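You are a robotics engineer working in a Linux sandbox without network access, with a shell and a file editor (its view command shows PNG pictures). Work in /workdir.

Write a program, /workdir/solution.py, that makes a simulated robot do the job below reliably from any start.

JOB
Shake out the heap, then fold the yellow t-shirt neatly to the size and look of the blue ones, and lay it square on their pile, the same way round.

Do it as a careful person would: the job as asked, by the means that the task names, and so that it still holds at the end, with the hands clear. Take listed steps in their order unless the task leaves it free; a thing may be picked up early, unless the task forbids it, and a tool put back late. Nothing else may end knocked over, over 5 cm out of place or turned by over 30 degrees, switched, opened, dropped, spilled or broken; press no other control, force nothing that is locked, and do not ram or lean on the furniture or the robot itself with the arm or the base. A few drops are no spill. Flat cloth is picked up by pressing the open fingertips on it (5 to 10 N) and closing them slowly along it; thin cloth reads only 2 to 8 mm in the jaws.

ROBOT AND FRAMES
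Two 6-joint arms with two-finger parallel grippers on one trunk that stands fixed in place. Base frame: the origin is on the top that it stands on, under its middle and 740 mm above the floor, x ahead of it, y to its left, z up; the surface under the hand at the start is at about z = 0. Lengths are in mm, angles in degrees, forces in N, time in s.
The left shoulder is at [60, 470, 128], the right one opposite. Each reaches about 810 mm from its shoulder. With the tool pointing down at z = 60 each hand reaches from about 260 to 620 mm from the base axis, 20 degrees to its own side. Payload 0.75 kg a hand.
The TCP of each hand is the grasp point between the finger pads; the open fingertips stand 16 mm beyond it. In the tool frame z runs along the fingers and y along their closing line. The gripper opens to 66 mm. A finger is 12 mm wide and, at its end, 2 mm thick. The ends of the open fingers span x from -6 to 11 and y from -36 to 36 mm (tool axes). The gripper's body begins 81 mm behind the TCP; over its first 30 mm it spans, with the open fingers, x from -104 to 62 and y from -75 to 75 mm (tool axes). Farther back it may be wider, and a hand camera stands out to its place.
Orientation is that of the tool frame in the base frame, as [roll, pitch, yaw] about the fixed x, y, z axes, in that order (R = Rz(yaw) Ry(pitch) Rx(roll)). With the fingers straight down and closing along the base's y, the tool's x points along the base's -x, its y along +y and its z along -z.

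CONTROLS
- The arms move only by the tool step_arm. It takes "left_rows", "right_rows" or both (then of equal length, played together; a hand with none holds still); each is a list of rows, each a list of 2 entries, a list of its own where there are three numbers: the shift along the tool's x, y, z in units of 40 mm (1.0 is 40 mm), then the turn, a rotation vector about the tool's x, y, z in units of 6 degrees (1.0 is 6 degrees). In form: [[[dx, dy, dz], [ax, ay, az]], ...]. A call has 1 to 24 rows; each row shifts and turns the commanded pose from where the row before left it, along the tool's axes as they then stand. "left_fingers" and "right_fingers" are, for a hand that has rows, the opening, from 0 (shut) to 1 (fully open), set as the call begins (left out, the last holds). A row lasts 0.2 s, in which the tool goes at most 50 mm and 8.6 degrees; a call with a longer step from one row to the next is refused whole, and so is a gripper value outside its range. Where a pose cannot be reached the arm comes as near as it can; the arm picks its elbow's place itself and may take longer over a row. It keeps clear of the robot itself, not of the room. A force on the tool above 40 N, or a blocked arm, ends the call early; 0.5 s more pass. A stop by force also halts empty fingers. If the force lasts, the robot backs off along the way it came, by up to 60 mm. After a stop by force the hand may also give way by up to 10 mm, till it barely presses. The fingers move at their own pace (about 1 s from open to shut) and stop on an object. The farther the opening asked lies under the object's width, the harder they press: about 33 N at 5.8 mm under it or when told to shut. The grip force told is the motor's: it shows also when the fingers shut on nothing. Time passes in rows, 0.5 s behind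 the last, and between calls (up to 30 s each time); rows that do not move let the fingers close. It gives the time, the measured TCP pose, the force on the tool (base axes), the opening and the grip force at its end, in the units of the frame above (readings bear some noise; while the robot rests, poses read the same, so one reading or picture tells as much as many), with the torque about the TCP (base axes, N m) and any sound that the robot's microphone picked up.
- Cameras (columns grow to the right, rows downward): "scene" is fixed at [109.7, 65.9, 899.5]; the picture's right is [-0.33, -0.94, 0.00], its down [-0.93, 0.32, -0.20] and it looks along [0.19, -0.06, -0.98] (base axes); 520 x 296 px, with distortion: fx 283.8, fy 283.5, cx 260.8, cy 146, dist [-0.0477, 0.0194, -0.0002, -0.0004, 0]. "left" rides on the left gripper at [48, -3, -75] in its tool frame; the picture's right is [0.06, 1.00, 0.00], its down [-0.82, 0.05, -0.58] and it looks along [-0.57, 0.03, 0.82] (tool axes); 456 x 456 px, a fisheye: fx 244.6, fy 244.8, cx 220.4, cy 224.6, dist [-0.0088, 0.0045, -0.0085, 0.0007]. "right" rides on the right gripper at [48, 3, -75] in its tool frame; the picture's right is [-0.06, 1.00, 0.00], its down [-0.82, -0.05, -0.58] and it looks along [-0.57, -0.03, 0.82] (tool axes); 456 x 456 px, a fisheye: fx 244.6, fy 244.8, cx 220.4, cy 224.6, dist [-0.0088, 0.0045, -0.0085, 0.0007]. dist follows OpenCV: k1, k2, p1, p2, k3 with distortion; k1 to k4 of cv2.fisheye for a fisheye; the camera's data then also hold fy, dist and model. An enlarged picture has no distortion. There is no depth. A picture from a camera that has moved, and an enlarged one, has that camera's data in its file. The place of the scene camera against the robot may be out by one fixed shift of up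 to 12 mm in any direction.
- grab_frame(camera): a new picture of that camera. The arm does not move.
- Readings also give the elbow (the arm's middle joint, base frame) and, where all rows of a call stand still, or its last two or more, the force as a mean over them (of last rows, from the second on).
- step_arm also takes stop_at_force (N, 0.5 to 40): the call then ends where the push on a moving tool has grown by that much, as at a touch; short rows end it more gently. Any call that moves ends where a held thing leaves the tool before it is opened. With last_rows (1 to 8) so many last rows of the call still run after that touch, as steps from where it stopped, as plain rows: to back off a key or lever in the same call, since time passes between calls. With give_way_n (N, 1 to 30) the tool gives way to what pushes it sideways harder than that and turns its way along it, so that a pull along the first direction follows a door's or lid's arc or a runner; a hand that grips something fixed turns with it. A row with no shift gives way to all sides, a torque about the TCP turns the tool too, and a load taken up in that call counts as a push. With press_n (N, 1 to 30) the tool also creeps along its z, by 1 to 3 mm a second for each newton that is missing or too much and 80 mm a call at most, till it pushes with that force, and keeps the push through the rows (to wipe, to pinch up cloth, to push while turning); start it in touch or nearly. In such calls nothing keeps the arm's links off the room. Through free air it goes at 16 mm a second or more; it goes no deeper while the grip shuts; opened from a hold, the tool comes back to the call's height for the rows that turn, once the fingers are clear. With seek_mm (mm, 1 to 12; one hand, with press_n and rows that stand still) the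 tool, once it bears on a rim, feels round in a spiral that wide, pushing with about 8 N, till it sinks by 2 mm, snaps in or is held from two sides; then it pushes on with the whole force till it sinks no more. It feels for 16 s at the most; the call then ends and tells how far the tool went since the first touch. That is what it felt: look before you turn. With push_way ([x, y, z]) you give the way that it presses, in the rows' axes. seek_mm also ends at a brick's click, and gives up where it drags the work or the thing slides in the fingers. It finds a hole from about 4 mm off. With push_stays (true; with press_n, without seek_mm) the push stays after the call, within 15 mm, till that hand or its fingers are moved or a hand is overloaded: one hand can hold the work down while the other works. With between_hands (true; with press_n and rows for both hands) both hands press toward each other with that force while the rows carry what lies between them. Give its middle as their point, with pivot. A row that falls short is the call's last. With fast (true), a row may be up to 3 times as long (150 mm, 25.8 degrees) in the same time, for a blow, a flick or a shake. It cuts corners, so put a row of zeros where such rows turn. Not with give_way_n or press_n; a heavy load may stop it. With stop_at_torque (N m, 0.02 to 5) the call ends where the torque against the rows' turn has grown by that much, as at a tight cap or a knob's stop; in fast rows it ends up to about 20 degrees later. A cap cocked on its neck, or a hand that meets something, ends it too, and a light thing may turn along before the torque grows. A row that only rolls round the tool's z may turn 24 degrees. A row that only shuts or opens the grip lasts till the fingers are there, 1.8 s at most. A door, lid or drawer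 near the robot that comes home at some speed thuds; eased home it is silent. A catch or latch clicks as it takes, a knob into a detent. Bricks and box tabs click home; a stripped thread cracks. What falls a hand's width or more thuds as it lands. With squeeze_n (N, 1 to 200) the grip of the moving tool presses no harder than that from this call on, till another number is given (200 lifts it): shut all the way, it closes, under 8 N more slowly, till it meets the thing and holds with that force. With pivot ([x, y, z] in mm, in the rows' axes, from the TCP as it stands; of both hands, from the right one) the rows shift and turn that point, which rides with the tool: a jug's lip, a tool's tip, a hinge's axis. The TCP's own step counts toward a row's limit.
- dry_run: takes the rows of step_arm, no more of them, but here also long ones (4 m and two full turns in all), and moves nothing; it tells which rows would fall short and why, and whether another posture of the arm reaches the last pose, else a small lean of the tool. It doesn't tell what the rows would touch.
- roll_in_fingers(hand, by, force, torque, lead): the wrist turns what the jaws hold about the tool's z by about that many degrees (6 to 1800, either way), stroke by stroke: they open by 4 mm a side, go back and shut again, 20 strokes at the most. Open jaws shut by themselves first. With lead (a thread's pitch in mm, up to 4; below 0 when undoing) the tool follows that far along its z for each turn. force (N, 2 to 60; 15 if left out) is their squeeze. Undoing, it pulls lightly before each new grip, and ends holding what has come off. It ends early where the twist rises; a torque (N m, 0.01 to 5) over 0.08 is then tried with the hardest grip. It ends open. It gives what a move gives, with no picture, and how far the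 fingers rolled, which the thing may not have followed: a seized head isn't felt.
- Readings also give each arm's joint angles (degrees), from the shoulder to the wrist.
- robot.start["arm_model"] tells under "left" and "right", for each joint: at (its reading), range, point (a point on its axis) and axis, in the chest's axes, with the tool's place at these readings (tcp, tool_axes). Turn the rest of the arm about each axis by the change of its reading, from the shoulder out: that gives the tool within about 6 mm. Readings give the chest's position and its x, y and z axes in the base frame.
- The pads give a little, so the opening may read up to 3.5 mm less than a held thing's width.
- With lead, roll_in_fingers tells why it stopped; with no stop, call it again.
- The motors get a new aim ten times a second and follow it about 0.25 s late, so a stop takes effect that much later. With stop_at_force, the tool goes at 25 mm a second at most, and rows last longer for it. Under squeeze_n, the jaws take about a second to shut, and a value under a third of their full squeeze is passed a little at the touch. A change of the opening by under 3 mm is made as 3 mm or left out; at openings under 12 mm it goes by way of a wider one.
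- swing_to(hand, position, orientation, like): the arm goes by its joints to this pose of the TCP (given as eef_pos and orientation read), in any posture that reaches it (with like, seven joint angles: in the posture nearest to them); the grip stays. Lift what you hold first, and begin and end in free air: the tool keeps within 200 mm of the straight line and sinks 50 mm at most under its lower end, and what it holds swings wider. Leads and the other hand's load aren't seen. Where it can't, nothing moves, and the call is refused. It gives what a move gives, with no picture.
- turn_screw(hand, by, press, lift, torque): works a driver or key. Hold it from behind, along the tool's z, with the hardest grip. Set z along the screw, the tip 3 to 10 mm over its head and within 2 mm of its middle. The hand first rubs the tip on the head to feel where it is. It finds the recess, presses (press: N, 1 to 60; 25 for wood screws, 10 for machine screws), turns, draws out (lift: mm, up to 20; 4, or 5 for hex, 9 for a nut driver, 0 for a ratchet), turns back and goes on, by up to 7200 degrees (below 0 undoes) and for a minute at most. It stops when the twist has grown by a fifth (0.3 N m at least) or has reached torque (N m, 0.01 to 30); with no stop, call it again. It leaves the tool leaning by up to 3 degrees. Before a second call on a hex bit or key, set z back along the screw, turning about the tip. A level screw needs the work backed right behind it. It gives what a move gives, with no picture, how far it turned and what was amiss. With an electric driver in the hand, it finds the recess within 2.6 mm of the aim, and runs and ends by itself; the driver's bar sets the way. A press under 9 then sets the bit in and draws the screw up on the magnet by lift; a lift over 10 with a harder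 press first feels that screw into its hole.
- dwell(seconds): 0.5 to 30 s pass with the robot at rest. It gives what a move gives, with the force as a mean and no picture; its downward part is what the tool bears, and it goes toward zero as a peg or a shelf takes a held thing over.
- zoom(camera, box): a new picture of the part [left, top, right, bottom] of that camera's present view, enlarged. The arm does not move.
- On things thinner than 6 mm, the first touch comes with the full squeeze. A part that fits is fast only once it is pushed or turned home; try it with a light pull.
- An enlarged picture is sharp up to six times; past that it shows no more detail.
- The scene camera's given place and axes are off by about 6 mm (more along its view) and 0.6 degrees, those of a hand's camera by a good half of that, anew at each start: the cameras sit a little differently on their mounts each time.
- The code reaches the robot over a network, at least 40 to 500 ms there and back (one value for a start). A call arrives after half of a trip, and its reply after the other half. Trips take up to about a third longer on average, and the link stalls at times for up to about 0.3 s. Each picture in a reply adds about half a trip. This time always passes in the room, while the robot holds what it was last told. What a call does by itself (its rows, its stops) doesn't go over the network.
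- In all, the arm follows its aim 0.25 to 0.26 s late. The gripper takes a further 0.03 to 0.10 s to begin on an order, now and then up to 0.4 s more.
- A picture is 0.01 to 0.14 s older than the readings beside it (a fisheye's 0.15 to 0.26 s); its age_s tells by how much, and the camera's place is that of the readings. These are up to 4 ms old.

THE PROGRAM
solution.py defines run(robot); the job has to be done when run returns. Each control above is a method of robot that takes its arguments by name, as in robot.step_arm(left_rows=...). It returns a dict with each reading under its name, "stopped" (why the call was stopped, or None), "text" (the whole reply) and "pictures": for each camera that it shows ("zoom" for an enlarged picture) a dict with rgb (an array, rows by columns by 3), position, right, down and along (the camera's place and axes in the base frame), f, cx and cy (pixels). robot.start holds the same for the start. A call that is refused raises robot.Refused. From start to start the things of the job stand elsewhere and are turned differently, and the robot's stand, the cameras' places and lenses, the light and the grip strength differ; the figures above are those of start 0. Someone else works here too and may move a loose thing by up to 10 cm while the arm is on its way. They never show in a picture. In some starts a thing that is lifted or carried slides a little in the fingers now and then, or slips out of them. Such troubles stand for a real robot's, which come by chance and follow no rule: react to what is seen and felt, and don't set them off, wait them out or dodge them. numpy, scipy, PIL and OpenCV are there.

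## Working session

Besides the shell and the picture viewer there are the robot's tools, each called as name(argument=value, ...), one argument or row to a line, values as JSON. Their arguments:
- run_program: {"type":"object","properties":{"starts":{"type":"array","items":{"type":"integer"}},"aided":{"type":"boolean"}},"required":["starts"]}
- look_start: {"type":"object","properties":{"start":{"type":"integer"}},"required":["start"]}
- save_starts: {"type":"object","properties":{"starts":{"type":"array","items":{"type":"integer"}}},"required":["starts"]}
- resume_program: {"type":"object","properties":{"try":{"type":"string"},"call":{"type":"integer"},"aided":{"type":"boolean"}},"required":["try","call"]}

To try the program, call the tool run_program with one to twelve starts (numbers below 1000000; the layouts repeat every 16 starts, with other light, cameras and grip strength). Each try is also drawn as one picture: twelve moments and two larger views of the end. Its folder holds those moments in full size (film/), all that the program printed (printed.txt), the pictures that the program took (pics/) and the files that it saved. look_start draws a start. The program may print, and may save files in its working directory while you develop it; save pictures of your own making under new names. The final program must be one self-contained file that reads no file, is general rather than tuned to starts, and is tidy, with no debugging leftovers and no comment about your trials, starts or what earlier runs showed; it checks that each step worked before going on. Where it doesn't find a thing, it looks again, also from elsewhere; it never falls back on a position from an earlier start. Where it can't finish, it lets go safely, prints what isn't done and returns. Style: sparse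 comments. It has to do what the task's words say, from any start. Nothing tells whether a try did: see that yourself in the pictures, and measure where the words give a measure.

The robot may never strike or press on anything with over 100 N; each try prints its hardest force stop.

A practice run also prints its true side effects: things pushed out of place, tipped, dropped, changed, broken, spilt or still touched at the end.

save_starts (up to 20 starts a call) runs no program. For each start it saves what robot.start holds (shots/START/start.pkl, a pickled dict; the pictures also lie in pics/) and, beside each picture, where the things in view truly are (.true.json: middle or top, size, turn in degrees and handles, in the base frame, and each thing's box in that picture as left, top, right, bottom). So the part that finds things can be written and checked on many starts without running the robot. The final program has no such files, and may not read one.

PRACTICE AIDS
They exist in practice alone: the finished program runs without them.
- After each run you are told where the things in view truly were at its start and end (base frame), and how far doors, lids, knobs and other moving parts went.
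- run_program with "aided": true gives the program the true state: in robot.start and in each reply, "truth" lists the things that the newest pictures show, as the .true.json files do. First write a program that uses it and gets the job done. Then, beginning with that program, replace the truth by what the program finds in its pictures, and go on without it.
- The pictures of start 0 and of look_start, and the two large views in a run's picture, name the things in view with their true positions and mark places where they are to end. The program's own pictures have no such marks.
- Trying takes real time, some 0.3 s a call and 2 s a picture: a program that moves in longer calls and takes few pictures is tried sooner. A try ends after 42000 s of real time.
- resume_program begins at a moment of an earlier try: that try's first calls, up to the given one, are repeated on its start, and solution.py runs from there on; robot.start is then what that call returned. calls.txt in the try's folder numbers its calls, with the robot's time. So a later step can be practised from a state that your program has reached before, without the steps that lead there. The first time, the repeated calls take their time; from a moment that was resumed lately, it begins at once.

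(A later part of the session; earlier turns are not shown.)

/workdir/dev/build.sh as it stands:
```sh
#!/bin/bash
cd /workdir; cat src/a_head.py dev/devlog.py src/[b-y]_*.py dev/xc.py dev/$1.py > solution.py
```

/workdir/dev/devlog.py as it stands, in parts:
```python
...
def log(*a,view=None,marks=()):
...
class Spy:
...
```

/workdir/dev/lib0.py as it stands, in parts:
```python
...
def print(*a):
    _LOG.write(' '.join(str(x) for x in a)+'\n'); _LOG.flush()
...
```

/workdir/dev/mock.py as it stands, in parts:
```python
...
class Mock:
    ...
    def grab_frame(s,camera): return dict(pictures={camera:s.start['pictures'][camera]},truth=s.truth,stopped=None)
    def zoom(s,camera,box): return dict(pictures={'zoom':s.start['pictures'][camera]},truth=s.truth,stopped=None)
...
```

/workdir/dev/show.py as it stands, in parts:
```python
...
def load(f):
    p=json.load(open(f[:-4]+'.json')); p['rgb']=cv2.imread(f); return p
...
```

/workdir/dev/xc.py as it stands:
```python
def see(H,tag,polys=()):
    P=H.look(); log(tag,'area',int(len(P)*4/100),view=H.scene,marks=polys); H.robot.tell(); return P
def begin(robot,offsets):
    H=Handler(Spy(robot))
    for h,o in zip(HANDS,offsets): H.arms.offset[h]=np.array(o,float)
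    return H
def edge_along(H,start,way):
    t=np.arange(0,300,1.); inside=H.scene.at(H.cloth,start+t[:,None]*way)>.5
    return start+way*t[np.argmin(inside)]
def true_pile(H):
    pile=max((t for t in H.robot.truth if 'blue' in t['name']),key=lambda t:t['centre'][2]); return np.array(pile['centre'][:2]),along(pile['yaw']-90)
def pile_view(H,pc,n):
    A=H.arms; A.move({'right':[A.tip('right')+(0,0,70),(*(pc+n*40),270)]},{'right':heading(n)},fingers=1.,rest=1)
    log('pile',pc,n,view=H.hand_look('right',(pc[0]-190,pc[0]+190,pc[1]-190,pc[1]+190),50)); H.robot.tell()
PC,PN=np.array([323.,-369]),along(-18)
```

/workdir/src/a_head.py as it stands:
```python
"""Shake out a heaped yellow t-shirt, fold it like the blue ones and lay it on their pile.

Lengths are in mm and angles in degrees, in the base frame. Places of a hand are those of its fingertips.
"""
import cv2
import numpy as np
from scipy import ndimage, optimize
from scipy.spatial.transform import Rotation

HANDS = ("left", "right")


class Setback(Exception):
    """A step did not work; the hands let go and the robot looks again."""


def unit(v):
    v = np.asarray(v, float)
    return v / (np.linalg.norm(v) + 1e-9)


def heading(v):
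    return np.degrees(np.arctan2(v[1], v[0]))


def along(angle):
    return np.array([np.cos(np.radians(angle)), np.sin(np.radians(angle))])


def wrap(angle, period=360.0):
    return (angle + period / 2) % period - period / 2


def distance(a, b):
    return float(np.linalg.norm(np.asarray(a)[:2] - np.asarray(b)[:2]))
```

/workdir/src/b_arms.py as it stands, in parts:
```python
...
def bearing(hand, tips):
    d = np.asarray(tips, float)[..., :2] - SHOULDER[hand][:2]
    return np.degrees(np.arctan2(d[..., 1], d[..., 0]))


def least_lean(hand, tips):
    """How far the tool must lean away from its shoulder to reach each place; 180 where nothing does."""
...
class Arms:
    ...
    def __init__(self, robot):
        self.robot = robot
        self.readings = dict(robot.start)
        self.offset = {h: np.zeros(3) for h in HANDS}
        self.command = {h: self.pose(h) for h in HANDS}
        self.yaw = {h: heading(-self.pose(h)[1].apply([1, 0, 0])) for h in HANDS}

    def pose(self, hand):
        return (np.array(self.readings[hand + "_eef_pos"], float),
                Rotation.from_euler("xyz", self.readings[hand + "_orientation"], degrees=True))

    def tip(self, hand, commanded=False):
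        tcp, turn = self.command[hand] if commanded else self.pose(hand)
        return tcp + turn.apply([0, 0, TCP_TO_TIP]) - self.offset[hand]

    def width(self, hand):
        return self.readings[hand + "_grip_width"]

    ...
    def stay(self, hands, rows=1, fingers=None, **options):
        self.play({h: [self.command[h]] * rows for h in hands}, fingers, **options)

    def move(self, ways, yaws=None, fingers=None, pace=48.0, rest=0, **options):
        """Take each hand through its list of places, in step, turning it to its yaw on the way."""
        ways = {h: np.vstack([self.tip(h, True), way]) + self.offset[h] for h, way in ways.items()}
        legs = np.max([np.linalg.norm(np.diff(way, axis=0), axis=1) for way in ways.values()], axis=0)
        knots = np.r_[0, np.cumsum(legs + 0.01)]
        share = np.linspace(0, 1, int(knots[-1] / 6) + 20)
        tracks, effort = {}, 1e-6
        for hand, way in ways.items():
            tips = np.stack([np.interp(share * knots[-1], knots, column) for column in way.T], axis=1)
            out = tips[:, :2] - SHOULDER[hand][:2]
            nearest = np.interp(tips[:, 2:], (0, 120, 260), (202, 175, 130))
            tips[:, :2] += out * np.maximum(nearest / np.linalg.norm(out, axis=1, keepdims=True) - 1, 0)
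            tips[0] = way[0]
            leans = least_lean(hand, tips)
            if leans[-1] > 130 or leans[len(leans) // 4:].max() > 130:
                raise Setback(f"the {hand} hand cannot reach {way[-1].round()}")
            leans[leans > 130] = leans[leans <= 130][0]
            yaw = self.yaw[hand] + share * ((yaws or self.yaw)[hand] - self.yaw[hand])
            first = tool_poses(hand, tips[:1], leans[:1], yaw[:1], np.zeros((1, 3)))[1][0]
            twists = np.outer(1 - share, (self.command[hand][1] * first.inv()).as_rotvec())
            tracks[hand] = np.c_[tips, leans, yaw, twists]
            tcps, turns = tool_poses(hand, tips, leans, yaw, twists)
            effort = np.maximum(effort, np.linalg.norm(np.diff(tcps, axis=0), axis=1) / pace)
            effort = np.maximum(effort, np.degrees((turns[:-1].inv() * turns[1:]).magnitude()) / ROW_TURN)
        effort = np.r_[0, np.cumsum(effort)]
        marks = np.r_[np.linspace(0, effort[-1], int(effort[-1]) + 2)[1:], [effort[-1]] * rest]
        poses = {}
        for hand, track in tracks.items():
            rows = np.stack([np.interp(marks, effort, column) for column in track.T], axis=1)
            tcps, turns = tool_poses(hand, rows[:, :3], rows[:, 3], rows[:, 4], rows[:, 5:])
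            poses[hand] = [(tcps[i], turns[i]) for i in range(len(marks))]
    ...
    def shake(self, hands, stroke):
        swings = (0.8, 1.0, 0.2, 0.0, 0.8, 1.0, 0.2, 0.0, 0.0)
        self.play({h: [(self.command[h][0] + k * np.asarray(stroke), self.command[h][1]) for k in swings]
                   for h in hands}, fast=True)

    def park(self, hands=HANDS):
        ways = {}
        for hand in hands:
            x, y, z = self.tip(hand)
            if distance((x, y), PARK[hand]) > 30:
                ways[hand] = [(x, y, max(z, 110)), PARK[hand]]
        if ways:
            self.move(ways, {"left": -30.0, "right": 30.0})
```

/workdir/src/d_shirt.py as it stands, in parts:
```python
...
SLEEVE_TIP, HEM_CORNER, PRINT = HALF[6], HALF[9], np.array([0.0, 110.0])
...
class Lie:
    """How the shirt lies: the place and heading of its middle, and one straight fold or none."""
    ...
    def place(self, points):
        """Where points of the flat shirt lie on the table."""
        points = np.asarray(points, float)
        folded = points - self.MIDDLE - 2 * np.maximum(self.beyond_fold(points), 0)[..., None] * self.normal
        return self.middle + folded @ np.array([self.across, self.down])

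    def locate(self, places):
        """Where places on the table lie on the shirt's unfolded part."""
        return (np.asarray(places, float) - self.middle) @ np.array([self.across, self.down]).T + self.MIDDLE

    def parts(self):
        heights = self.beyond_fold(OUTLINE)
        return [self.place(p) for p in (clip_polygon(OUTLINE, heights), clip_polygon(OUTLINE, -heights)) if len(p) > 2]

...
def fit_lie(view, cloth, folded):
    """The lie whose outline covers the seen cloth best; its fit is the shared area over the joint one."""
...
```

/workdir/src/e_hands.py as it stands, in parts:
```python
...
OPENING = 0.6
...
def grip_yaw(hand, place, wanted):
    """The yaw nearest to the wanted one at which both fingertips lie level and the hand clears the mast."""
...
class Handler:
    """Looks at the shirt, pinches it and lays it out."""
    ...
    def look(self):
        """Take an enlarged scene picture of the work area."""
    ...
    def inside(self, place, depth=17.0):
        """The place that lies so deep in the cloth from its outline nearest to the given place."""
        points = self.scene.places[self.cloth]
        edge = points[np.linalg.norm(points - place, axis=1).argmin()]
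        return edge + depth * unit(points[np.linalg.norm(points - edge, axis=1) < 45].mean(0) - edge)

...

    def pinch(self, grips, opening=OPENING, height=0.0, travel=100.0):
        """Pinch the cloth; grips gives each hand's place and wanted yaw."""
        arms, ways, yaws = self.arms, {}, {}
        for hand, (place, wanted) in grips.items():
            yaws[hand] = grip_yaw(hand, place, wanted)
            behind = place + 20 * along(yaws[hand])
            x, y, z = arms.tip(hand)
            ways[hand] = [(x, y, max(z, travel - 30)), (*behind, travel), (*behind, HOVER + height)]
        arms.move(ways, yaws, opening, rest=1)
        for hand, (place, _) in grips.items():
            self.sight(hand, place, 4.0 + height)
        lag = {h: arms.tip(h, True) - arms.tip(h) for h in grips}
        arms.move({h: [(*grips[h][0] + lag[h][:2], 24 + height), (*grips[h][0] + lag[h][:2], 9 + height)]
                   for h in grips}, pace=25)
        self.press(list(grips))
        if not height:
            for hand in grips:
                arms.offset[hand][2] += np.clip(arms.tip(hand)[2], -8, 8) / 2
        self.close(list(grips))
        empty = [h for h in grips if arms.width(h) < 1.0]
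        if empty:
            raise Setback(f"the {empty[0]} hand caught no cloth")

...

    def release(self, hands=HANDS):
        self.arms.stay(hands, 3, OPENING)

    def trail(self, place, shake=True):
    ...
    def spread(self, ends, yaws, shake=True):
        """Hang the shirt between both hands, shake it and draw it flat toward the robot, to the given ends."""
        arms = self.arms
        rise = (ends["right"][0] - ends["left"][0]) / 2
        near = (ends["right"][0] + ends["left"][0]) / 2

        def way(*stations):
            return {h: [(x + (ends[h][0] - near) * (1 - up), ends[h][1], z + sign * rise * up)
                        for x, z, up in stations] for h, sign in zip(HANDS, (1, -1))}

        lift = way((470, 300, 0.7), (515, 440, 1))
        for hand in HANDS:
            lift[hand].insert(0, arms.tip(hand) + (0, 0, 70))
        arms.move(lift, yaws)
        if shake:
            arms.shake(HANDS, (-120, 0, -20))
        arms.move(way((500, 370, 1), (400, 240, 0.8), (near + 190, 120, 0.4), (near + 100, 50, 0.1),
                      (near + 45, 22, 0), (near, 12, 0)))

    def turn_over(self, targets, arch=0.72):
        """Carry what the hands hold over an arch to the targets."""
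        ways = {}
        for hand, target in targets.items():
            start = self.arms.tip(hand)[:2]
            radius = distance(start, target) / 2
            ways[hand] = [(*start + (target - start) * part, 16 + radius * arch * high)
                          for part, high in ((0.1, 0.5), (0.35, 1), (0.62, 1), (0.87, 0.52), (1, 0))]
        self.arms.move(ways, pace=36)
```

View /workdir/tmp/m1.png

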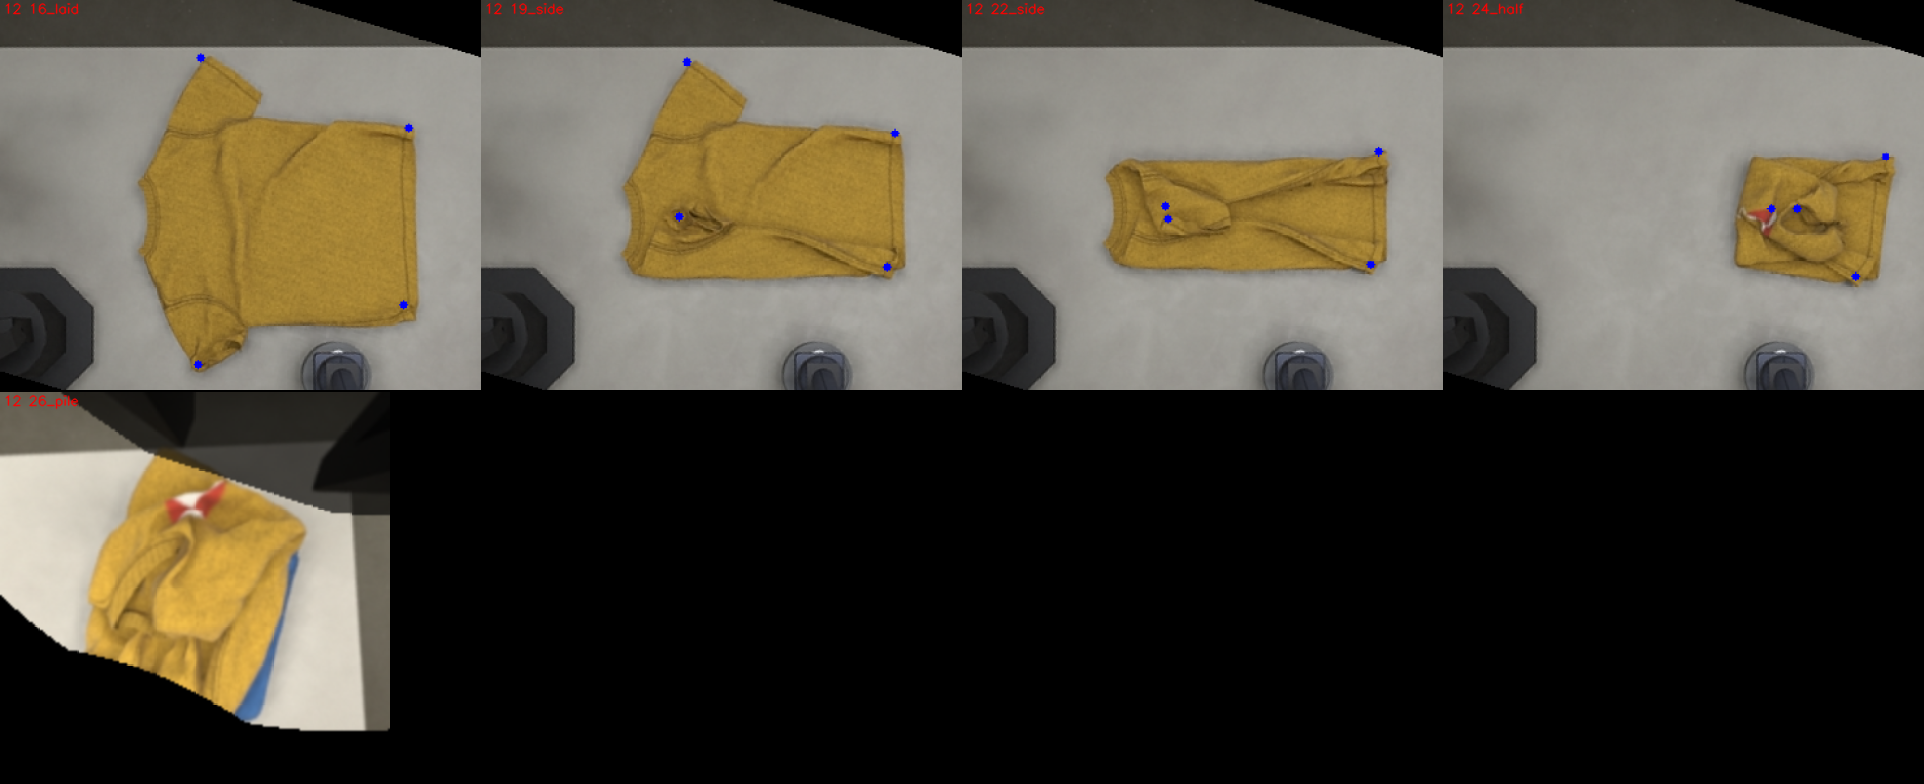

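View /workdir/runs/014_start12/film.png

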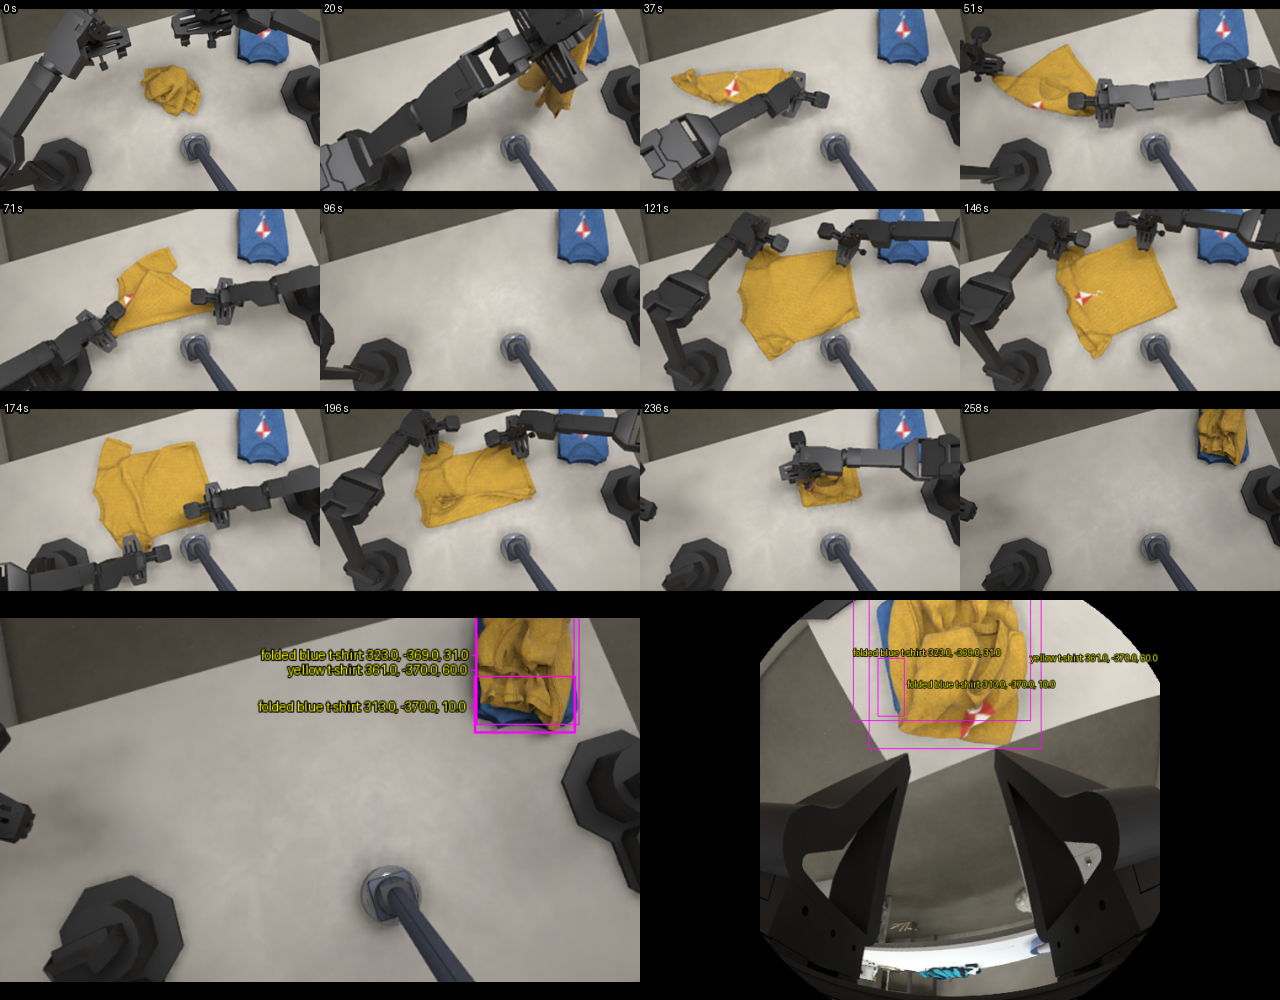

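```bash
cd /workdir && python3 - <<'E'
s=open('src/b_arms.py').read()
s=s.replace('''        self.yaw = {h: heading(-self.pose(h)[1].apply([1, 0, 0])) for h in HANDS}
''','''        self.yaw = {h: heading(-self.pose(h)[1].apply([1, 0, 0])) for h in HANDS}
        self.lean = dict.fromkeys(HANDS, 0.0)
''')
s=s.replace("def move(self, ways, yaws=None, fingers=None, pace=48.0, rest=0, **options):","def move(self, ways, yaws=None, fingers=None, pace=48.0, rest=0, lean=None, **options):")
s=s.replace('''            leans[leans > 130] = leans[leans <= 130][0]
''','''            leans[leans > 130] = leans[leans <= 130][0]
            if lean is not None:
                leans = np.maximum(leans, self.lean[hand] + np.minimum(2 * share, 1) * (lean - self.lean[hand]))
                self.lean[hand] = lean
            else:
                leans = np.maximum(leans, self.lean[hand])
''')
s=s.replace('''self.move(ways, {"left": -30.0, "right": 30.0})''','''self.move(ways, {"left": -30.0, "right": 30.0}, lean=0.0)''')
open('src/b_arms.py','w').write(s)
E
cat > dev/x3.py <<'E'
def run(robot):
    H=Handler(Spy(robot)); A=H.arms; A.park()
    for gap,lean in ((150,25),(130,25),(110,25),(150,10),(110,35)):
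        try:
            log('try',gap,lean)
            P=lambda y,z:{'left':[(244+gap/2,y,z)],'right':[(244-gap/2,y,z)]}
            w=P(-140,130); A.move({'left':[(300,0,150)]+w['left'],'right':[(170,-280,150)]+w['right']},{h:float(bearing(h,w[h][0])) for h in HANDS},fingers=.5,lean=lean)
            A.move(P(-140,95),fingers=0.); robot.grab_frame(camera='scene'); A.move(P(40,200)); robot.grab_frame(camera='scene'); A.move(P(235,30)); robot.grab_frame(camera='scene'); A.move(P(235,100),fingers=.5)
        except Setback as e: log('SETBACK',e)
        A.move({'left':[(330,380,180)],'right':[(170,0,180)]}); A.park()
E
dev/build.sh x3; python3 - <<'E'
import sys; sys.path.insert(0,'/workdir/dev')
import numpy as np, json,glob
exec(open('/workdir/src/a_head.py').read()+open('/workdir/src/b_arms.py').read())
for r in (540,560,580,600,630,660,690,720,750): print(r,least_lean('right',[(60+r,-470,z) for z in (8,30,100,200,420)]))
for s in range(16):
    t=json.load(open(glob.glob(f'/workdir/shots/{s}/**/*scene*.true.json',recursive=True)[0])); t=t if isinstance(t,list) else t.get('things',t)
    o=[]
    for b in t:
        if 'blue' in b['name']:
            c=np.array(b['centre'][:2]); u=along(b['yaw']); n=along(b['yaw']-90); C=np.array([c+i*94.5*u+j*114.5*n for i in(-1,1) for j in(-1,1)]); o.append((c.tolist(),b['yaw'],C[C[:,1].argmax()].round().tolist()))
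    print(s,o)
E
```

```text
540 [ 0.  0.  0.  8. 46.]
560 [ 0.  0.  2. 13. 50.]
580 [ 1.  2.  7. 18. 54.]
600 [ 6.  7. 12. 23. 57.]
630 [14. 15. 20. 30. 64.]
660 [22. 23. 27. 37. 70.]
690 [30. 31. 35. 44. 78.]
720 [40. 40. 44. 53. 89.]
750 [ 50.  50.  54.  62. 180.]
0 [([310.0, -349.0], 93.0, [419.0, -249.0]), ([298.0, -355.0], 91.0, [411.0, -259.0])]
1 [([339.0, -425.0], 81.0, [241.0, -314.0]), ([329.0, -422.0], 79.0, [235.0, -307.0])]
2 [([305.0, -359.0], 115.0, [369.0, -225.0]), ([298.0, -365.0], 112.0, [369.0, -234.0])]
3 [([325.0, -299.0], 111.0, [398.0, -170.0]), ([317.0, -307.0], 108.0, [397.0, -182.0])]
4 [([308.0, -346.0], 117.0, [367.0, -210.0]), ([302.0, -351.0], 114.0, [368.0, -218.0])]
5 [([330.0, -344.0], 85.0, [224.0, -240.0]), ([320.0, -343.0], 83.0, [218.0, -235.0])]
6 [([305.0, -332.0], 66.0, [239.0, -199.0]), ([296.0, -337.0], 64.0, [235.0, -202.0])]
7 [([304.0, -425.0], 100.0, [400.0, -312.0]), ([293.0, -437.0], 98.0, [393.0, -327.0])]
8 [([268.0, -294.0], 123.0, [313.0, -152.0]), ([263.0, -299.0], 120.0, [315.0, -160.0])]
9 [([307.0, -360.0], 86.0, [199.0, -258.0]), ([297.0, -359.0], 84.0, [193.0, -253.0])]
10 [([283.0, -318.0], 118.0, [340.0, -181.0]), ([276.0, -323.0], 115.0, [340.0, -189.0])]
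11 [([316.0, -422.0], 79.0, [222.0, -307.0]), ([306.0, -420.0], 76.0, [218.0, -301.0])]
12 [([323.0, -369.0], 72.0, [243.0, -244.0]), ([313.0, -370.0], 69.0, [240.0, -241.0])]
13 [([273.0, -326.0], 93.0, [382.0, -226.0]), ([261.0, -332.0], 90.0, [146.0, -238.0])]
14 [([325.0, -353.0], 88.0, [214.0, -255.0]), ([315.0, -353.0], 85.0, [209.0, -249.0])]
15 [([254.0, -301.0], 86.0, [146.0, -199.0]), ([244.0, -301.0], 84.0, [140.0, -195.0])]
```

run_program(
  starts=[0],
)

```text
start 0: the program ran to its end; ended at 79 s after 52 calls; force stops 0; side effects: none; picture: runs/017_start0/film.png
truly, at the start (base frame, mm): yellow t-shirt middle [224.0, 17.0, 32.0], its own corners (two of the hem, then the upper outer ends) [[220.0, 96.0, 1.0], [228.0, 24.0, 1.0], [126.0, -32.0, 1.0], [301.0, 72.0, 1.0]], the middle of its top edge [202.0, -67.0, 5.0], 21% lying open; folded blue t-shirt middle [310.0, -349.0, 31.0], turned 93.0 degrees; folded blue t-shirt middle [298.0, -355.0, 10.0], turned 91.0 degrees
truly, at the end (base frame, mm): yellow t-shirt middle [224.0, 17.0, 32.0], its own corners (two of the hem, then the upper outer ends) [[220.0, 96.0, 1.0], [228.0, 24.0, 1.0], [126.0, -32.0, 1.0], [301.0, 72.0, 1.0]], the middle of its top edge [202.0, -67.0, 5.0], 21% lying open; folded blue t-shirt middle [310.0, -349.0, 31.0], turned 93.0 degrees; folded blue t-shirt middle [298.0, -355.0, 10.0], turned 91.0 degrees
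```

```bash
cd /workdir && cat runs/017_start0/log.txt | cut -c1-130 | awk 'NR<=60'; python3 - <<'E'
import glob,cv2,numpy as np
fs=sorted(glob.glob('/workdir/runs/017_start0/pics/*scene.png')); print(len(fs))
ims=[cv2.imread(f) for f in fs[2:11]]
cv2.imwrite('/workdir/tmp/m.png',np.vstack([np.hstack(ims[i:i+3]) for i in (0,3,6)]))
E
```

```text
  [2 t=2.5 +2] 8r  L[270 498 188] F[4 1 2] w66.1 g0.1 R[ 270 -499  226] F[5 0 3] w66.1 g0.0 
try 150 25
  [3 t=6.0 +2] 14r  L[ 318 -130  143] F[-5 11 -2] w33.0 g0.0 R[ 168 -152  146] F[-1 -4 -2] w33.0 g0.3 
  [4 t=7.1 +1] 2r  L[ 319 -134  116] F[1 0 3] w0.0 g25.5 R[ 170 -146  118] F[1 1 2] w0.0 g25.9 
  [5 t=9.1 +1] 5r  L[317  40 213] F[ 4 -6  2] w0.0 g25.4 R[168  28 215] F[-1 -7 -3] w0.0 g25.7 
  [6 t=11.3 +1] 6r  L[314 236  48] F[ 2 -4 -1] w0.0 g25.5 R[171 222  42] F[ -2 -15   1] w0.0 g25.9 
  [7 t=12.8 +1] 2r  L[311 239 113] F[ 0  0 -4] w33.0 g0.0 R[172 224  93] F[ 4 16 -1] w33.0 g0.1 
  [8 t=14.7 +1] 6r  L[321 382 191] F[ 0  0 -4] w33.0 g0.0 R[167  -4 193] F[1 8 2] w33.0 g0.0 
  [9 t=17.6 +2] 11r  L[271 498 188] F[4 1 1] w33.0 g0.1 R[ 266 -499  225] F[-4  1 -4] w33.0 g0.0 
try 130 25
  [10 t=21.1 +2] 14r  L[ 309 -129  144] F[-4 12 -2] w33.0 g0.0 R[ 178 -152  145] F[ 0 -3 -2] w33.0 g0.0 
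  [11 t=22.3 +1] 2r  L[ 310 -132  113] F[-4 10 -1] w0.0 g25.6 R[ 181 -146  117] F[0 0 2] w0.0 g26.0 
  [12 t=24.3 +1] 5r  L[307  43 212] F[ 3 -7  1] w0.0 g26.2 R[179  29 216] F[-1 -8 -4] w0.0 g26.0 
  [13 t=26.5 +1] 6r  L[305 237  48] F[ 2 -4 -2] w0.0 g25.8 R[182 221  43] F[ 1 -8  1] w0.0 g26.1 
  [14 t=28.0 +1] 2r  L[302 239 110] F[ 0  0 -3] w33.0 g0.1 R[182 222  91] F[ 0 -1 -3] w33.0 g0.0 
  [15 t=30.1 +1] 6r  L[321 381 192] F[ 0 -2 -2] w33.0 g0.0 R[168  -4 192] F[0 5 0] w33.0 g0.1 
  [16 t=33.0 +2] 11r  L[272 498 188] F[ 4 -1  2] w33.0 g0.2 R[ 266 -500  224] F[-4  1 -4] w33.0 g0.1 
try 110 25
  [17 t=36.5 +2] 14r  L[ 297 -130  143] F[-5 10 -3] w33.0 g0.1 R[ 186 -152  145] F[-2 -5 -2] w33.0 g0.1 
  [18 t=37.6 +1] 2r  L[ 299 -134  115] F[ 0 -1  3] w0.0 g25.8 R[ 188 -146  117] F[0 0 2] w0.0 g26.1 
  [19 t=39.6 +1] 5r  L[298  43 212] F[ 4 -6  1] w0.0 g25.4 R[187  29 216] F[-2 -8 -4] w0.0 g25.8 
  [20 t=41.8 +1] 6r  L[295 237  48] F[ 3 -4 -2] w0.0 g26.1 R[192 222  42] F[ -2 -13   2] w0.0 g26.0 
  [21 t=43.1 +1] 2r  L[291 240 112] F[ 0 -1 -3] w33.0 g0.2 R[191 224  94] F[ 2 12 -2] w33.0 g0.0 
  [22 t=45.0 +1] 6r  L[322 381 191] F[ 0 -1 -3] w33.0 g0.1 R[167  -3 192] F[0 7 2] w33.0 g0.0 
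  [23 t=47.9 +2] 11r  L[270 498 187] F[4 0 1] w33.0 g0.0 R[ 266 -499  222] F[-4  2 -3] w33.0 g0.1 
try 150 10
  [24 t=51.6 +2] 15r  L[ 319 -129  146] F[-3  9 -1] w33.0 g0.1 R[ 170 -148  148] F[-1 -4 -2] w33.0 g0.0 
  [25 t=52.7 +1] 2r  L[ 321 -133  115] F[ 0 -1  3] w0.0 g25.4 R[ 170 -143  119] F[1 1 3] w0.0 g25.9 
  [26 t=55.0 +1] 6r  L[321  39 210] F[ 5 -9  3] w0.0 g26.0 R[169  35 218] F[ -2 -10  -4] w0.0 g26.0 
  [27 t=57.4 +1] 7r  L[319 235  48] F[ 4 -4 -1] w0.0 g26.2 R[171 221  41] F[ -2 -16   0] w0.0 g25.8 
  [28 t=58.8 +1] 2r  L[316 238 113] F[ 0  0 -3] w33.0 g0.1 R[172 222  90] F[ 0 -1 -3] w33.0 g0.0 
  [29 t=60.9 +1] 7r  L[324 379 193] F[-1  0 -4] w33.0 g0.1 R[171   1 192] F[2 9 3] w33.0 g0.2 
  [30 t=63.8 +2] 11r  L[270 498 188] F[4 1 2] w33.0 g0.2 R[ 267 -499  225] F[-4  0 -5] w33.0 g0.0 
try 110 35
  [31 t=67.3 +2] 14r  L[ 297 -129  142] F[-3  9 -1] w33.0 g0.1 R[ 186 -155  144] F[-2 -4 -2] w33.0 g0.0 
  [32 t=68.7 +1] 1r  L[ 298 -132  113] F[ 0 -1  3] w0.0 g25.9 R[ 188 -148  116] F[0 1 4] w0.0 g26.1 
  [33 t=70.6 +1] 5r  L[295  43 212] F[ 3 -6  1] w0.0 g25.5 R[188  27 214] F[-1 -7 -3] w0.0 g26.2 
  [34 t=72.8 +1] 6r  L[292 238  50] F[ 0 -1  2] w0.0 g25.5 R[191 220  42] F[ -2 -14   1] w0.0 g25.8 
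  [35 t=74.2 +1] 2r  L[288 242 111] F[ 1  1 -3] w33.0 g0.0 R[191 221  91] F[ 0  0 -4] w33.0 g0.0 
  [36 t=76.1 +1] 6r  L[318 381 190] F[ 0 -1 -2] w33.0 g0.1 R[168  -6 193] F[1 6 1] w33.0 g0.0 
  [37 t=79.0 +2] 11r  L[271 497 188] F[ 4 -1  2] w33.0 g0.0 R[ 267 -499  224] F[-4  0 -4] w33.0 g0.0 
17
```

View /workdir/tmp/m.png

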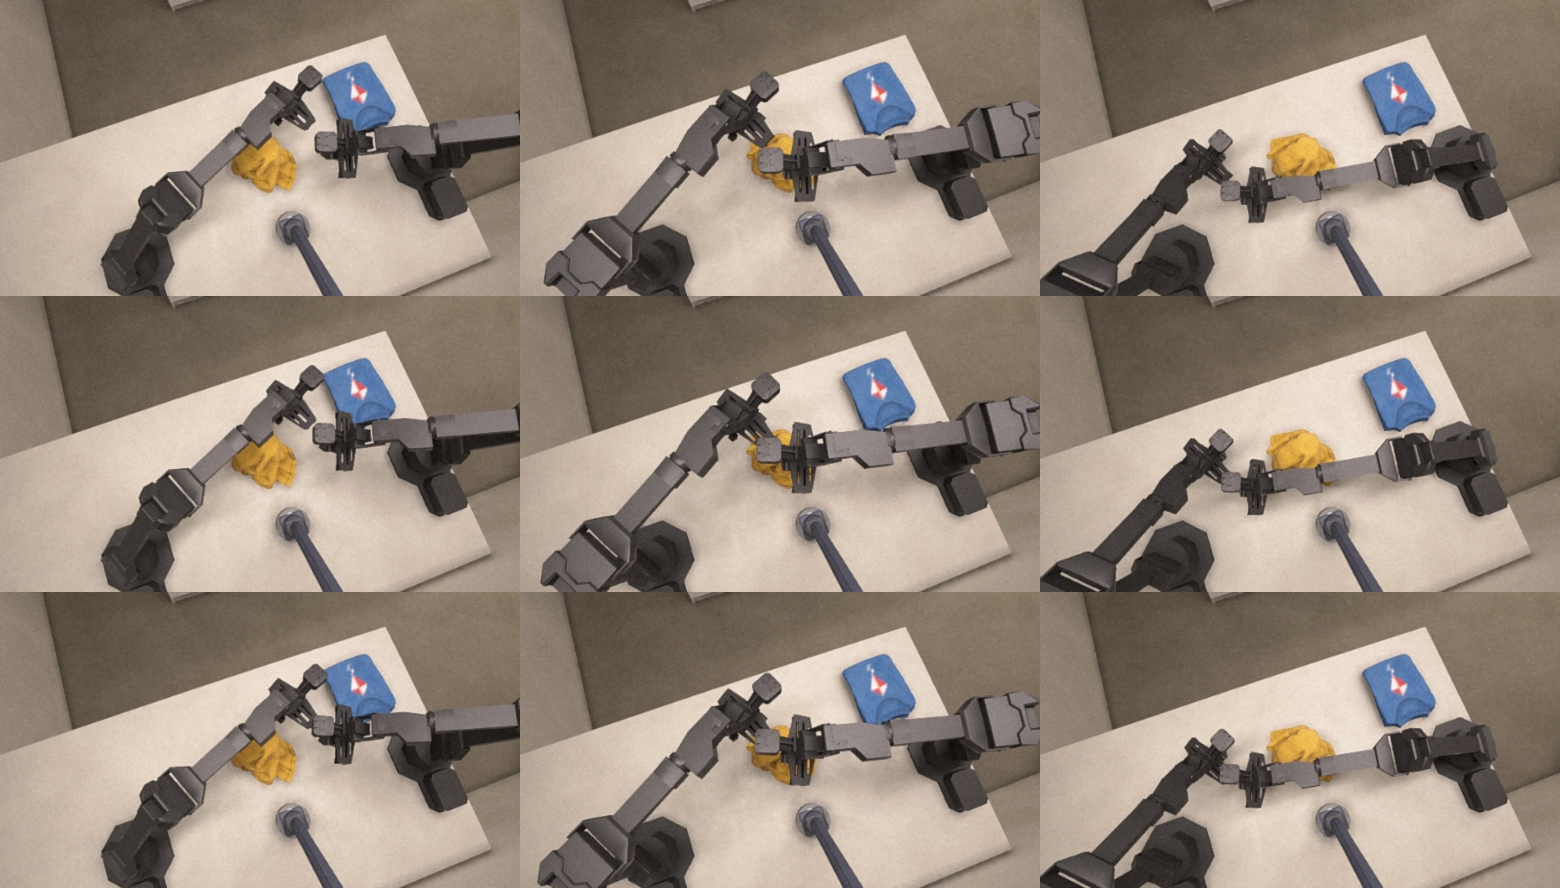

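```bash
cd /workdir && grep -hi "SETBACK\|slip\|left the" runs/014_*/log.txt | sort | uniq -c | sort -rn | head; python3 - <<'E'
s=open('src/e_hands.py').read()
s=s.replace('''def pinch(self, grips, opening=OPENING, height=0.0, travel=100.0):''','''def pinch(self, grips, opening=OPENING, height=0.0, travel=100.0, lean=0.0):''')
s=s.replace('''            yaws[hand] = grip_yaw(hand, place, wanted)
''','''            yaws[hand] = float(bearing(hand, place)) if lean else grip_yaw(hand, place, wanted)
''')
s=s.replace("arms.move(ways, yaws, opening, rest=1)","arms.move(ways, yaws, opening, rest=1, lean=lean)")
s=s.replace('''    def release(self, hands=HANDS):
        self.arms.stay(hands, 3, OPENING)
''','''    def release(self, hands=HANDS, sweep=None, opening=OPENING):
        """Let go; a sweep then brushes the pinched pleat flat."""
        self.arms.stay(hands, 2, opening)
        if sweep is not None:
            tips = {h: self.arms.tip(h, True) + (*sweep, 0) for h in hands}
            self.arms.move({h: [tip, tip + (*np.multiply(sweep, 0.4), 40)] for h, tip in tips.items()}, pace=30)
''')
old=s[s.index("        lift = way((470, 300, 0.7)"):s.index("    def turn_over")]
new='''        lift = way((440, 300, 0.7), (490, 430, 1))
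        for hand in HANDS:
            lift[hand].insert(0, arms.tip(hand) + (0, 0, 70))
        arms.move(lift, yaws)
        if shake:
            arms.shake(HANDS, (-120, 0, -20))
        arms.move(way((600, 380, 1), (610, 270, 1), (540, 170, 0.7), (near + 190, 75, 0.2), (near + 60, 25, 0),
                      (near, 11, 0)))

'''
s=s.replace(old,new)
open('src/e_hands.py','w').write(s)
E
cat > dev/x4.py <<'E'
def lie_now(H,tag):
    H.look(); L=fit_lie(H.scene,H.cloth,False); see(H,tag,L.parts()); log(L.values.round(1),round(L.fit,3)); return L
def far_of(L): return 1 if L.across[0]>0 else -1
def layers(H,L):
    A=H.arms; sg=far_of(L); a=heading(L.across); close=H.close
    for k,u in enumerate((105,35,-35)):
        G=edge_along(H,L.place([sg*u,400]),L.down)-L.down*15
        if k==1: H.close=lambda hands:A.stay(hands,8,0.,press_n=12)
        if k==2:
            def slow(hands):
                A.stay(hands,3,press_n=14)
                for f in (.75,.6,.45,.3,0.): A.stay(hands,2,f,press_n=14)
            H.close=slow
        H.pinch({'right':(G,a+90)},opening=(.6,1.,.9)[k]); H.close=close
        A.move({'right':[(*(G-L.down*15),30),(*(G-L.down*35),55)]},rest=1); H.robot.grab_frame(camera='right'); log('layers',k,A.width('right'))
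        A.move({'right':[(*(G+L.down*4),12)]}); H.release(['right']); A.move({'right':[(*G,60)]})
    A.park(); see(H,'tested')
def far_lay(H,L,top,hem,x,shake):
    A=H.arms; sg=far_of(L); a=heading(L.across)
    S=L.place(np.multiply(top,(sg,1))); S=edge_along(H,S+L.down*25,-L.down)+L.down*19
    K=L.place(np.multiply(hem,(sg,1))); K=edge_along(H,K-L.down*25,L.down)-L.down*14
    n=distance(top,hem); log('grips',S.round(),K.round(),distance(S,K),n)
    H.pinch({'left':(S,a+90),'right':(K,a+90)})
    H.spread({'left':np.array([x+hem[0]-top[0],-150+n]),'right':np.array([x,-150.])},{'left':-90.,'right':90.},shake)
    H.release(sweep=(-22,0),opening=.35); A.park()
def side_fold(H,L,E=91):
    A=H.arms; sg=far_of(L); u=L.across*sg; a=heading(u)
    S=H.inside(L.place(SLEEVE_TIP*(sg,1)),20); K=edge_along(H,L.place([sg*100,420]),u)-u*8
    H.pinch({'left':(S,a+90),'right':(K,a+90)})
    def to(p):
        d=sg*L.locate(p)[0]; return p-u*(d-(2*E-(d-20)+8))
    H.turn_over({'left':to(S),'right':to(K)}); H.release(sweep=-u*30,opening=.35); A.park(); see(H,'side')
def hem_fold(H,L,F=226):
    A=H.arms; v=L.down; sg=far_of(L); u=L.across*sg; q=L.locate(H.scene.places[H.cloth]); top=q[:,1].min()
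    lo,hi=np.percentile(sg*q[q[:,1]>370,0],[1,99]); log('strip',np.percentile(q[:,0],[1,99]),top,q[:,1].max(),lo,hi)
    mid=np.median(sg*q[q[:,1]<200,0]); G={h:edge_along(H,L.place([sg*w,350]),v)-v*14 for h,w in (('left',hi-24),('right',lo+24))}
    H.pinch({h:(G[h],0) for h in HANDS},opening=.55,lean=22,height=4)
    half=(hi-lo)/2-24-6
    H.turn_over({h:L.place([sg*(mid+k*half),2*(top+F)-L.locate(G[h])[1]+10]) for h,k in zip(HANDS,(1,-1))},arch=.8)
    H.release(opening=.45); A.move({h:[A.tip(h)+(0,0,70)] for h in HANDS}); A.move({'left':[(330,380,150)],'right':[(190,20,150)]}); A.park(); see(H,'half')
def carry(H,L,pc,n):
    A=H.arms; v=L.down; q=L.locate(H.scene.places[H.cloth]); log('pack',np.percentile(q[:,0],[1,99]),q[:,1].min(),q[:,1].max())
    G=edge_along(H,L.place([np.median(q[:,0]),150]),v)-v*6
    H.pinch({'right':(G,heading(v)+90)},opening=.7,height=4)
    turn=wrap(heading(n)-heading(-v)); y=A.yaw['right']+turn
    A.move({'right':[(*(G-v*30),100),(*(G-v*90),200),(*(G-v*150),280)]}); H.robot.grab_frame(camera='scene')
    A.move({'right':[(*(pc-n*125),295)]},{'right':y}); H.robot.grab_frame(camera='scene')
    A.move({'right':[(*(pc-n*105),258),(*(pc-n*45),232),(*(pc+n*20),175),(*(pc+n*70),110),(*(pc+n*100),56)]},pace=36); H.release(['right'],sweep=n*20,opening=.5)
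    pile_view(H,pc,n)
def run(robot):
    H=begin(robot,[(0,3,3.9),(9,-7,2.6)]); A=H.arms
    L=lie_now(H,'flat'); layers(H,L)
    far_lay(H,L,(132,64),(142,423),110,True); L=lie_now(H,'front')
    far_lay(H,L,(94,47),(94,423),150,False); see(H,'one')
    P=H.scene.places[H.cloth]; L=Lie(np.percentile(P[:,0],2)+91,P[:,1].max()-220,-90); see(H,'one',L.parts())
    side_fold(H,L); hem_fold(H,L); carry(H,L,PC,PN)
E
dev/build.sh x4; python3 dev/mock.py 12 2>&1 | tail -5; cat dev/mock.py
```

```text
      4 SETBACK the right hand cannot reach [454. 237.  35.]
      1 SETBACK the right hand cannot reach [455. 238.  35.]
      1 SETBACK right hand out of reach, approached as far as the arm can
                       weights=wgt)
    slices_having_nans = np.isnan(arr[-1, ...])
                                  ~~~^^^^^^^^^
IndexError: index -1 is out of bounds for axis 0 with size 0
import sys,pickle,json,numpy as np,importlib.util,os,time
from scipy.spatial.transform import Rotation as Rot
src=open('/workdir/dev/lib0.py').read().split('class Rig')[0]; exec(src)
class Mock:
    class Refused(Exception): pass
    def __init__(s,n=0):
        s.start=pickle.load(open(f'/workdir/shots/{n}/start.pkl','rb')); s.r={k:v for k,v in s.start.items() if k!='pictures'}
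        s.truth=json.load(open(f'/workdir/shots/{n}/pics/000_scene.true.json'))['things']; s.start['truth']=s.truth; s.r['truth']=s.truth
        s.c={h:(np.array(s.r[h+'_eef_pos'],float),Rot.from_euler('xyz',s.r[h+'_orientation'],degrees=True)) for h in HANDS}; s.t=0; s.n=0
    def step_arm(s,**k):
        s.n+=1; assert s.n<900
        L={len(k[h+'_rows']) for h in HANDS if h+'_rows' in k}; assert len(L)==1 and 1<=min(L)<=24,L
        s.t+=0.7+0.2*min(L); m=3 if k.get('fast') else 1
        for h in HANDS:
            p,R=s.c[h]
            for i,(d,a) in enumerate(k.get(h+'_rows',[])):
                assert np.linalg.norm(d)*40<=50*m and np.linalg.norm(a)*6<=8.6*m,(d,a)
                p=p+R.apply(d)*40; R=R*Rot.from_rotvec(np.array(a)*6,degrees=True); q=joints(h,p,R.as_matrix())
                if not(170<q['D']<600 and q['q2']<68 and -100<q['q6']<122 and abs(q['q7'])<172): print('MOCK unreachable',s.n,h,i,p.round(),{a:round(b) for a,b in q.items()})
            if 'press_n' in k and h+'_rows' in k and p[2]<45: p=np.array([p[0],p[1],16.])
            s.c[h]=(p,R); s.r[h+'_eef_pos']=p.tolist(); s.r[h+'_orientation']=R.as_euler('xyz',degrees=True).tolist()
            s.r[h+'_force']=[0,0,11 if 'press_n' in k else 0]
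            if h+'_fingers' in k: s.r[h+'_grip_width']=max(3.5,66*k[h+'_fingers'])
        s.r['time_s']=round(s.t,1)
        return dict(s.r,stopped=None,text='')
    def dwell(s,seconds): return dict(s.r,stopped=None,text='')
    def grab_frame(s,camera): return dict(pictures={camera:s.start['pictures'][camera]},truth=s.truth,stopped=None)
    def zoom(s,camera,box): return dict(pictures={'zoom':s.start['pictures'][camera]},truth=s.truth,stopped=None)
if __name__=='__main__':
    n=int(sys.argv[1]) if len(sys.argv)>1 else 0
    d=f'/workdir/tmp/mock_start{n}'; os.makedirs(d,exist_ok=True); os.chdir(d); open('log.txt','w')
    sp=importlib.util.spec_from_file_location('sol','/workdir/solution.py'); M=importlib.util.module_from_spec(sp); sp.loader.exec_module(M)
    r=Mock(n); t=time.time(); M.run(r); print('mock done',r.n,'calls',round(r.t),'s; cpu',round(time.time()-t,1))
```

```bash
cd /workdir && python3 - <<'E'
s=open('dev/mock.py').read()
s=s.replace("    def zoom(s,camera,box): return dict(pictures={'zoom':s.start['pictures'][camera]},truth=s.truth,stopped=None)",'''    def zoom(s,camera,box):
        if SEQ:
            import glob
            run,st,v=(SEQ.pop(0) if len(SEQ)>1 else SEQ[0]).split(':'); R=pickle.load(open(glob.glob('/workdir/runs/%03d_start%s'%(int(run),st))[0]+'/rec.pkl','rb'))
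            r=[r for r in R if r['v']==int(v)-1 and r['name']=='zoom'][-1]; return dict(pictures={'zoom':r['pic']},truth=r['truth'],stopped=None)
        return dict(pictures={'zoom':s.start['pictures'][camera]},truth=s.truth,stopped=None)
SEQ=sys.argv[2:]''')
open('dev/mock.py','w').write(s)
E
python3 dev/mock.py 12 16:12:1 16:12:1 16:12:1 16:12:1 16:12:1 16:12:4 16:12:4 16:12:7 14:12:24 2>&1 | tail -8; grep -v '^  ' tmp/mock_start12/log.txt | cut -c1-150
```

```text
    side_fold(H,L); hem_fold(H,L); carry(H,L,PC,PN)
                                   ~~~~~^^^^^^^^^^^
  File "/workdir/solution.py", line 595, in carry
    A.move({'right':[(*(G-v*30),100),(*(G-v*90),200),(*(G-v*150),280)]}); H.robot.grab_frame(camera='scene')
    ~~~~~~^^^^^^^^^^^^^^^^^^^^^^^^^^^^^^^^^^^^^^^^^^^^^^^^^^^^^^^^^^^^^^
  File "/workdir/solution.py", line 172, in move
    raise Setback(f"the {hand} hand cannot reach {way[-1].round()}")
sol.Setback: the right hand cannot reach [245. 339. 280.]
<v01> flat area 1343
[ 199.2   77.   263.1    0.  1000. ] 0.918
<v02> sight right [ 279. -138.] [ -2. -18.] 0.961 [ 9.  -7.   2.6]
layers 0 3.5
<v03> sight right [ 210. -127.] [  0. -22.] 0.938 [11.  11.   1.3]
layers 1 3.5
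<v04> sight right [ 140. -116.] [ 0. -4.] 0.794 [11.  33.   0.6]
layers 2 3.5
<v05> tested area 1343
grips [349. 215.] [ 315. -146.] 362.13809520678706 359.1392487601432
<v06> sight left [349. 215.] [12. 28.] 0.826 [0.  3.  3.9]
<v07> sight right [ 315. -146.] [ -4. -18.] 0.957 [11.  33.   0.3]
<v08> front area 1343
[ 199.2   77.   263.1    0.  1000. ] 0.918
grips [313. 235.] [ 268. -138.] 375.99999999999994 376.0
<v09> sight left [313. 235.] [ 4. 28.] 0.895 [0. 3. 2.]
<v10> sight right [ 268. -138.] [  0. -18.] 0.851 [15.  51.   0.2]
<v11> one area 1136
<v12> one area 1136
<v13> sight left [404. 161.] [24. 32.] 0.641 [ -4. -25.   1.]
<v14> sight right [ 311. -124.] [ 12. -18.] 0.824 [15.  69.   0.1]
<v15> side area 842
strip [-123.   99.] 2.0 456.0 -105.00000000000001 102.99999999999997
<v16> sight left [ 256. -147.] [ 8. -2.] 0.821 [ -4.  -25.    0.5]
<v17> sight right [  96. -115.] [ 2. 22.] 0.855 [15. 69.  0.]
<v18> half area 398
pack [-145.   37.] 238.0 480.0
<v19> sight right [234. 152.] [ 2. 10.] 0.975 [13. 47.  0.]
```

```bash
cd /workdir && sed -i 's/(\*(G-v\*90),200),(\*(G-v\*150),280)/(*(G-v*80),200),(*(G-v*110),280)/' dev/x4.py && dev/build.sh x4
```

```text
(no output)
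```

resume_program(
  try="runs/014_start12",
  call=43,
  aided=true,
)

```text
start 12: the program ran to its end; ended at 299 s after 108 calls; force stops 0; side effects: none; picture: runs/018_start12/film.png
truly, at the start (base frame, mm): yellow t-shirt middle [224.0, 17.0, 32.0], its own corners (two of the hem, then the upper outer ends) [[220.0, 96.0, 1.0], [228.0, 24.0, 1.0], [126.0, -32.0, 1.0], [301.0, 72.0, 1.0]], the middle of its top edge [202.0, -67.0, 5.0], 21% lying open; folded blue t-shirt middle [323.0, -369.0, 31.0], turned 72.0 degrees; folded blue t-shirt middle [313.0, -370.0, 10.0], turned 69.0 degrees
truly, at the end (base frame, mm): yellow t-shirt middle [338.0, -363.0, 60.0], its own corners (two of the hem, then the upper outer ends) [[267.0, -336.0, 43.0], [304.0, -224.0, 6.0], [283.0, -386.0, 71.0], [319.0, -332.0, 57.0]], the middle of its top edge [262.0, -329.0, 46.0], 25% lying open; folded blue t-shirt middle [323.0, -369.0, 31.0], turned 72.0 degrees; folded blue t-shirt middle [313.0, -370.0, 10.0], turned 69.0 degrees
```

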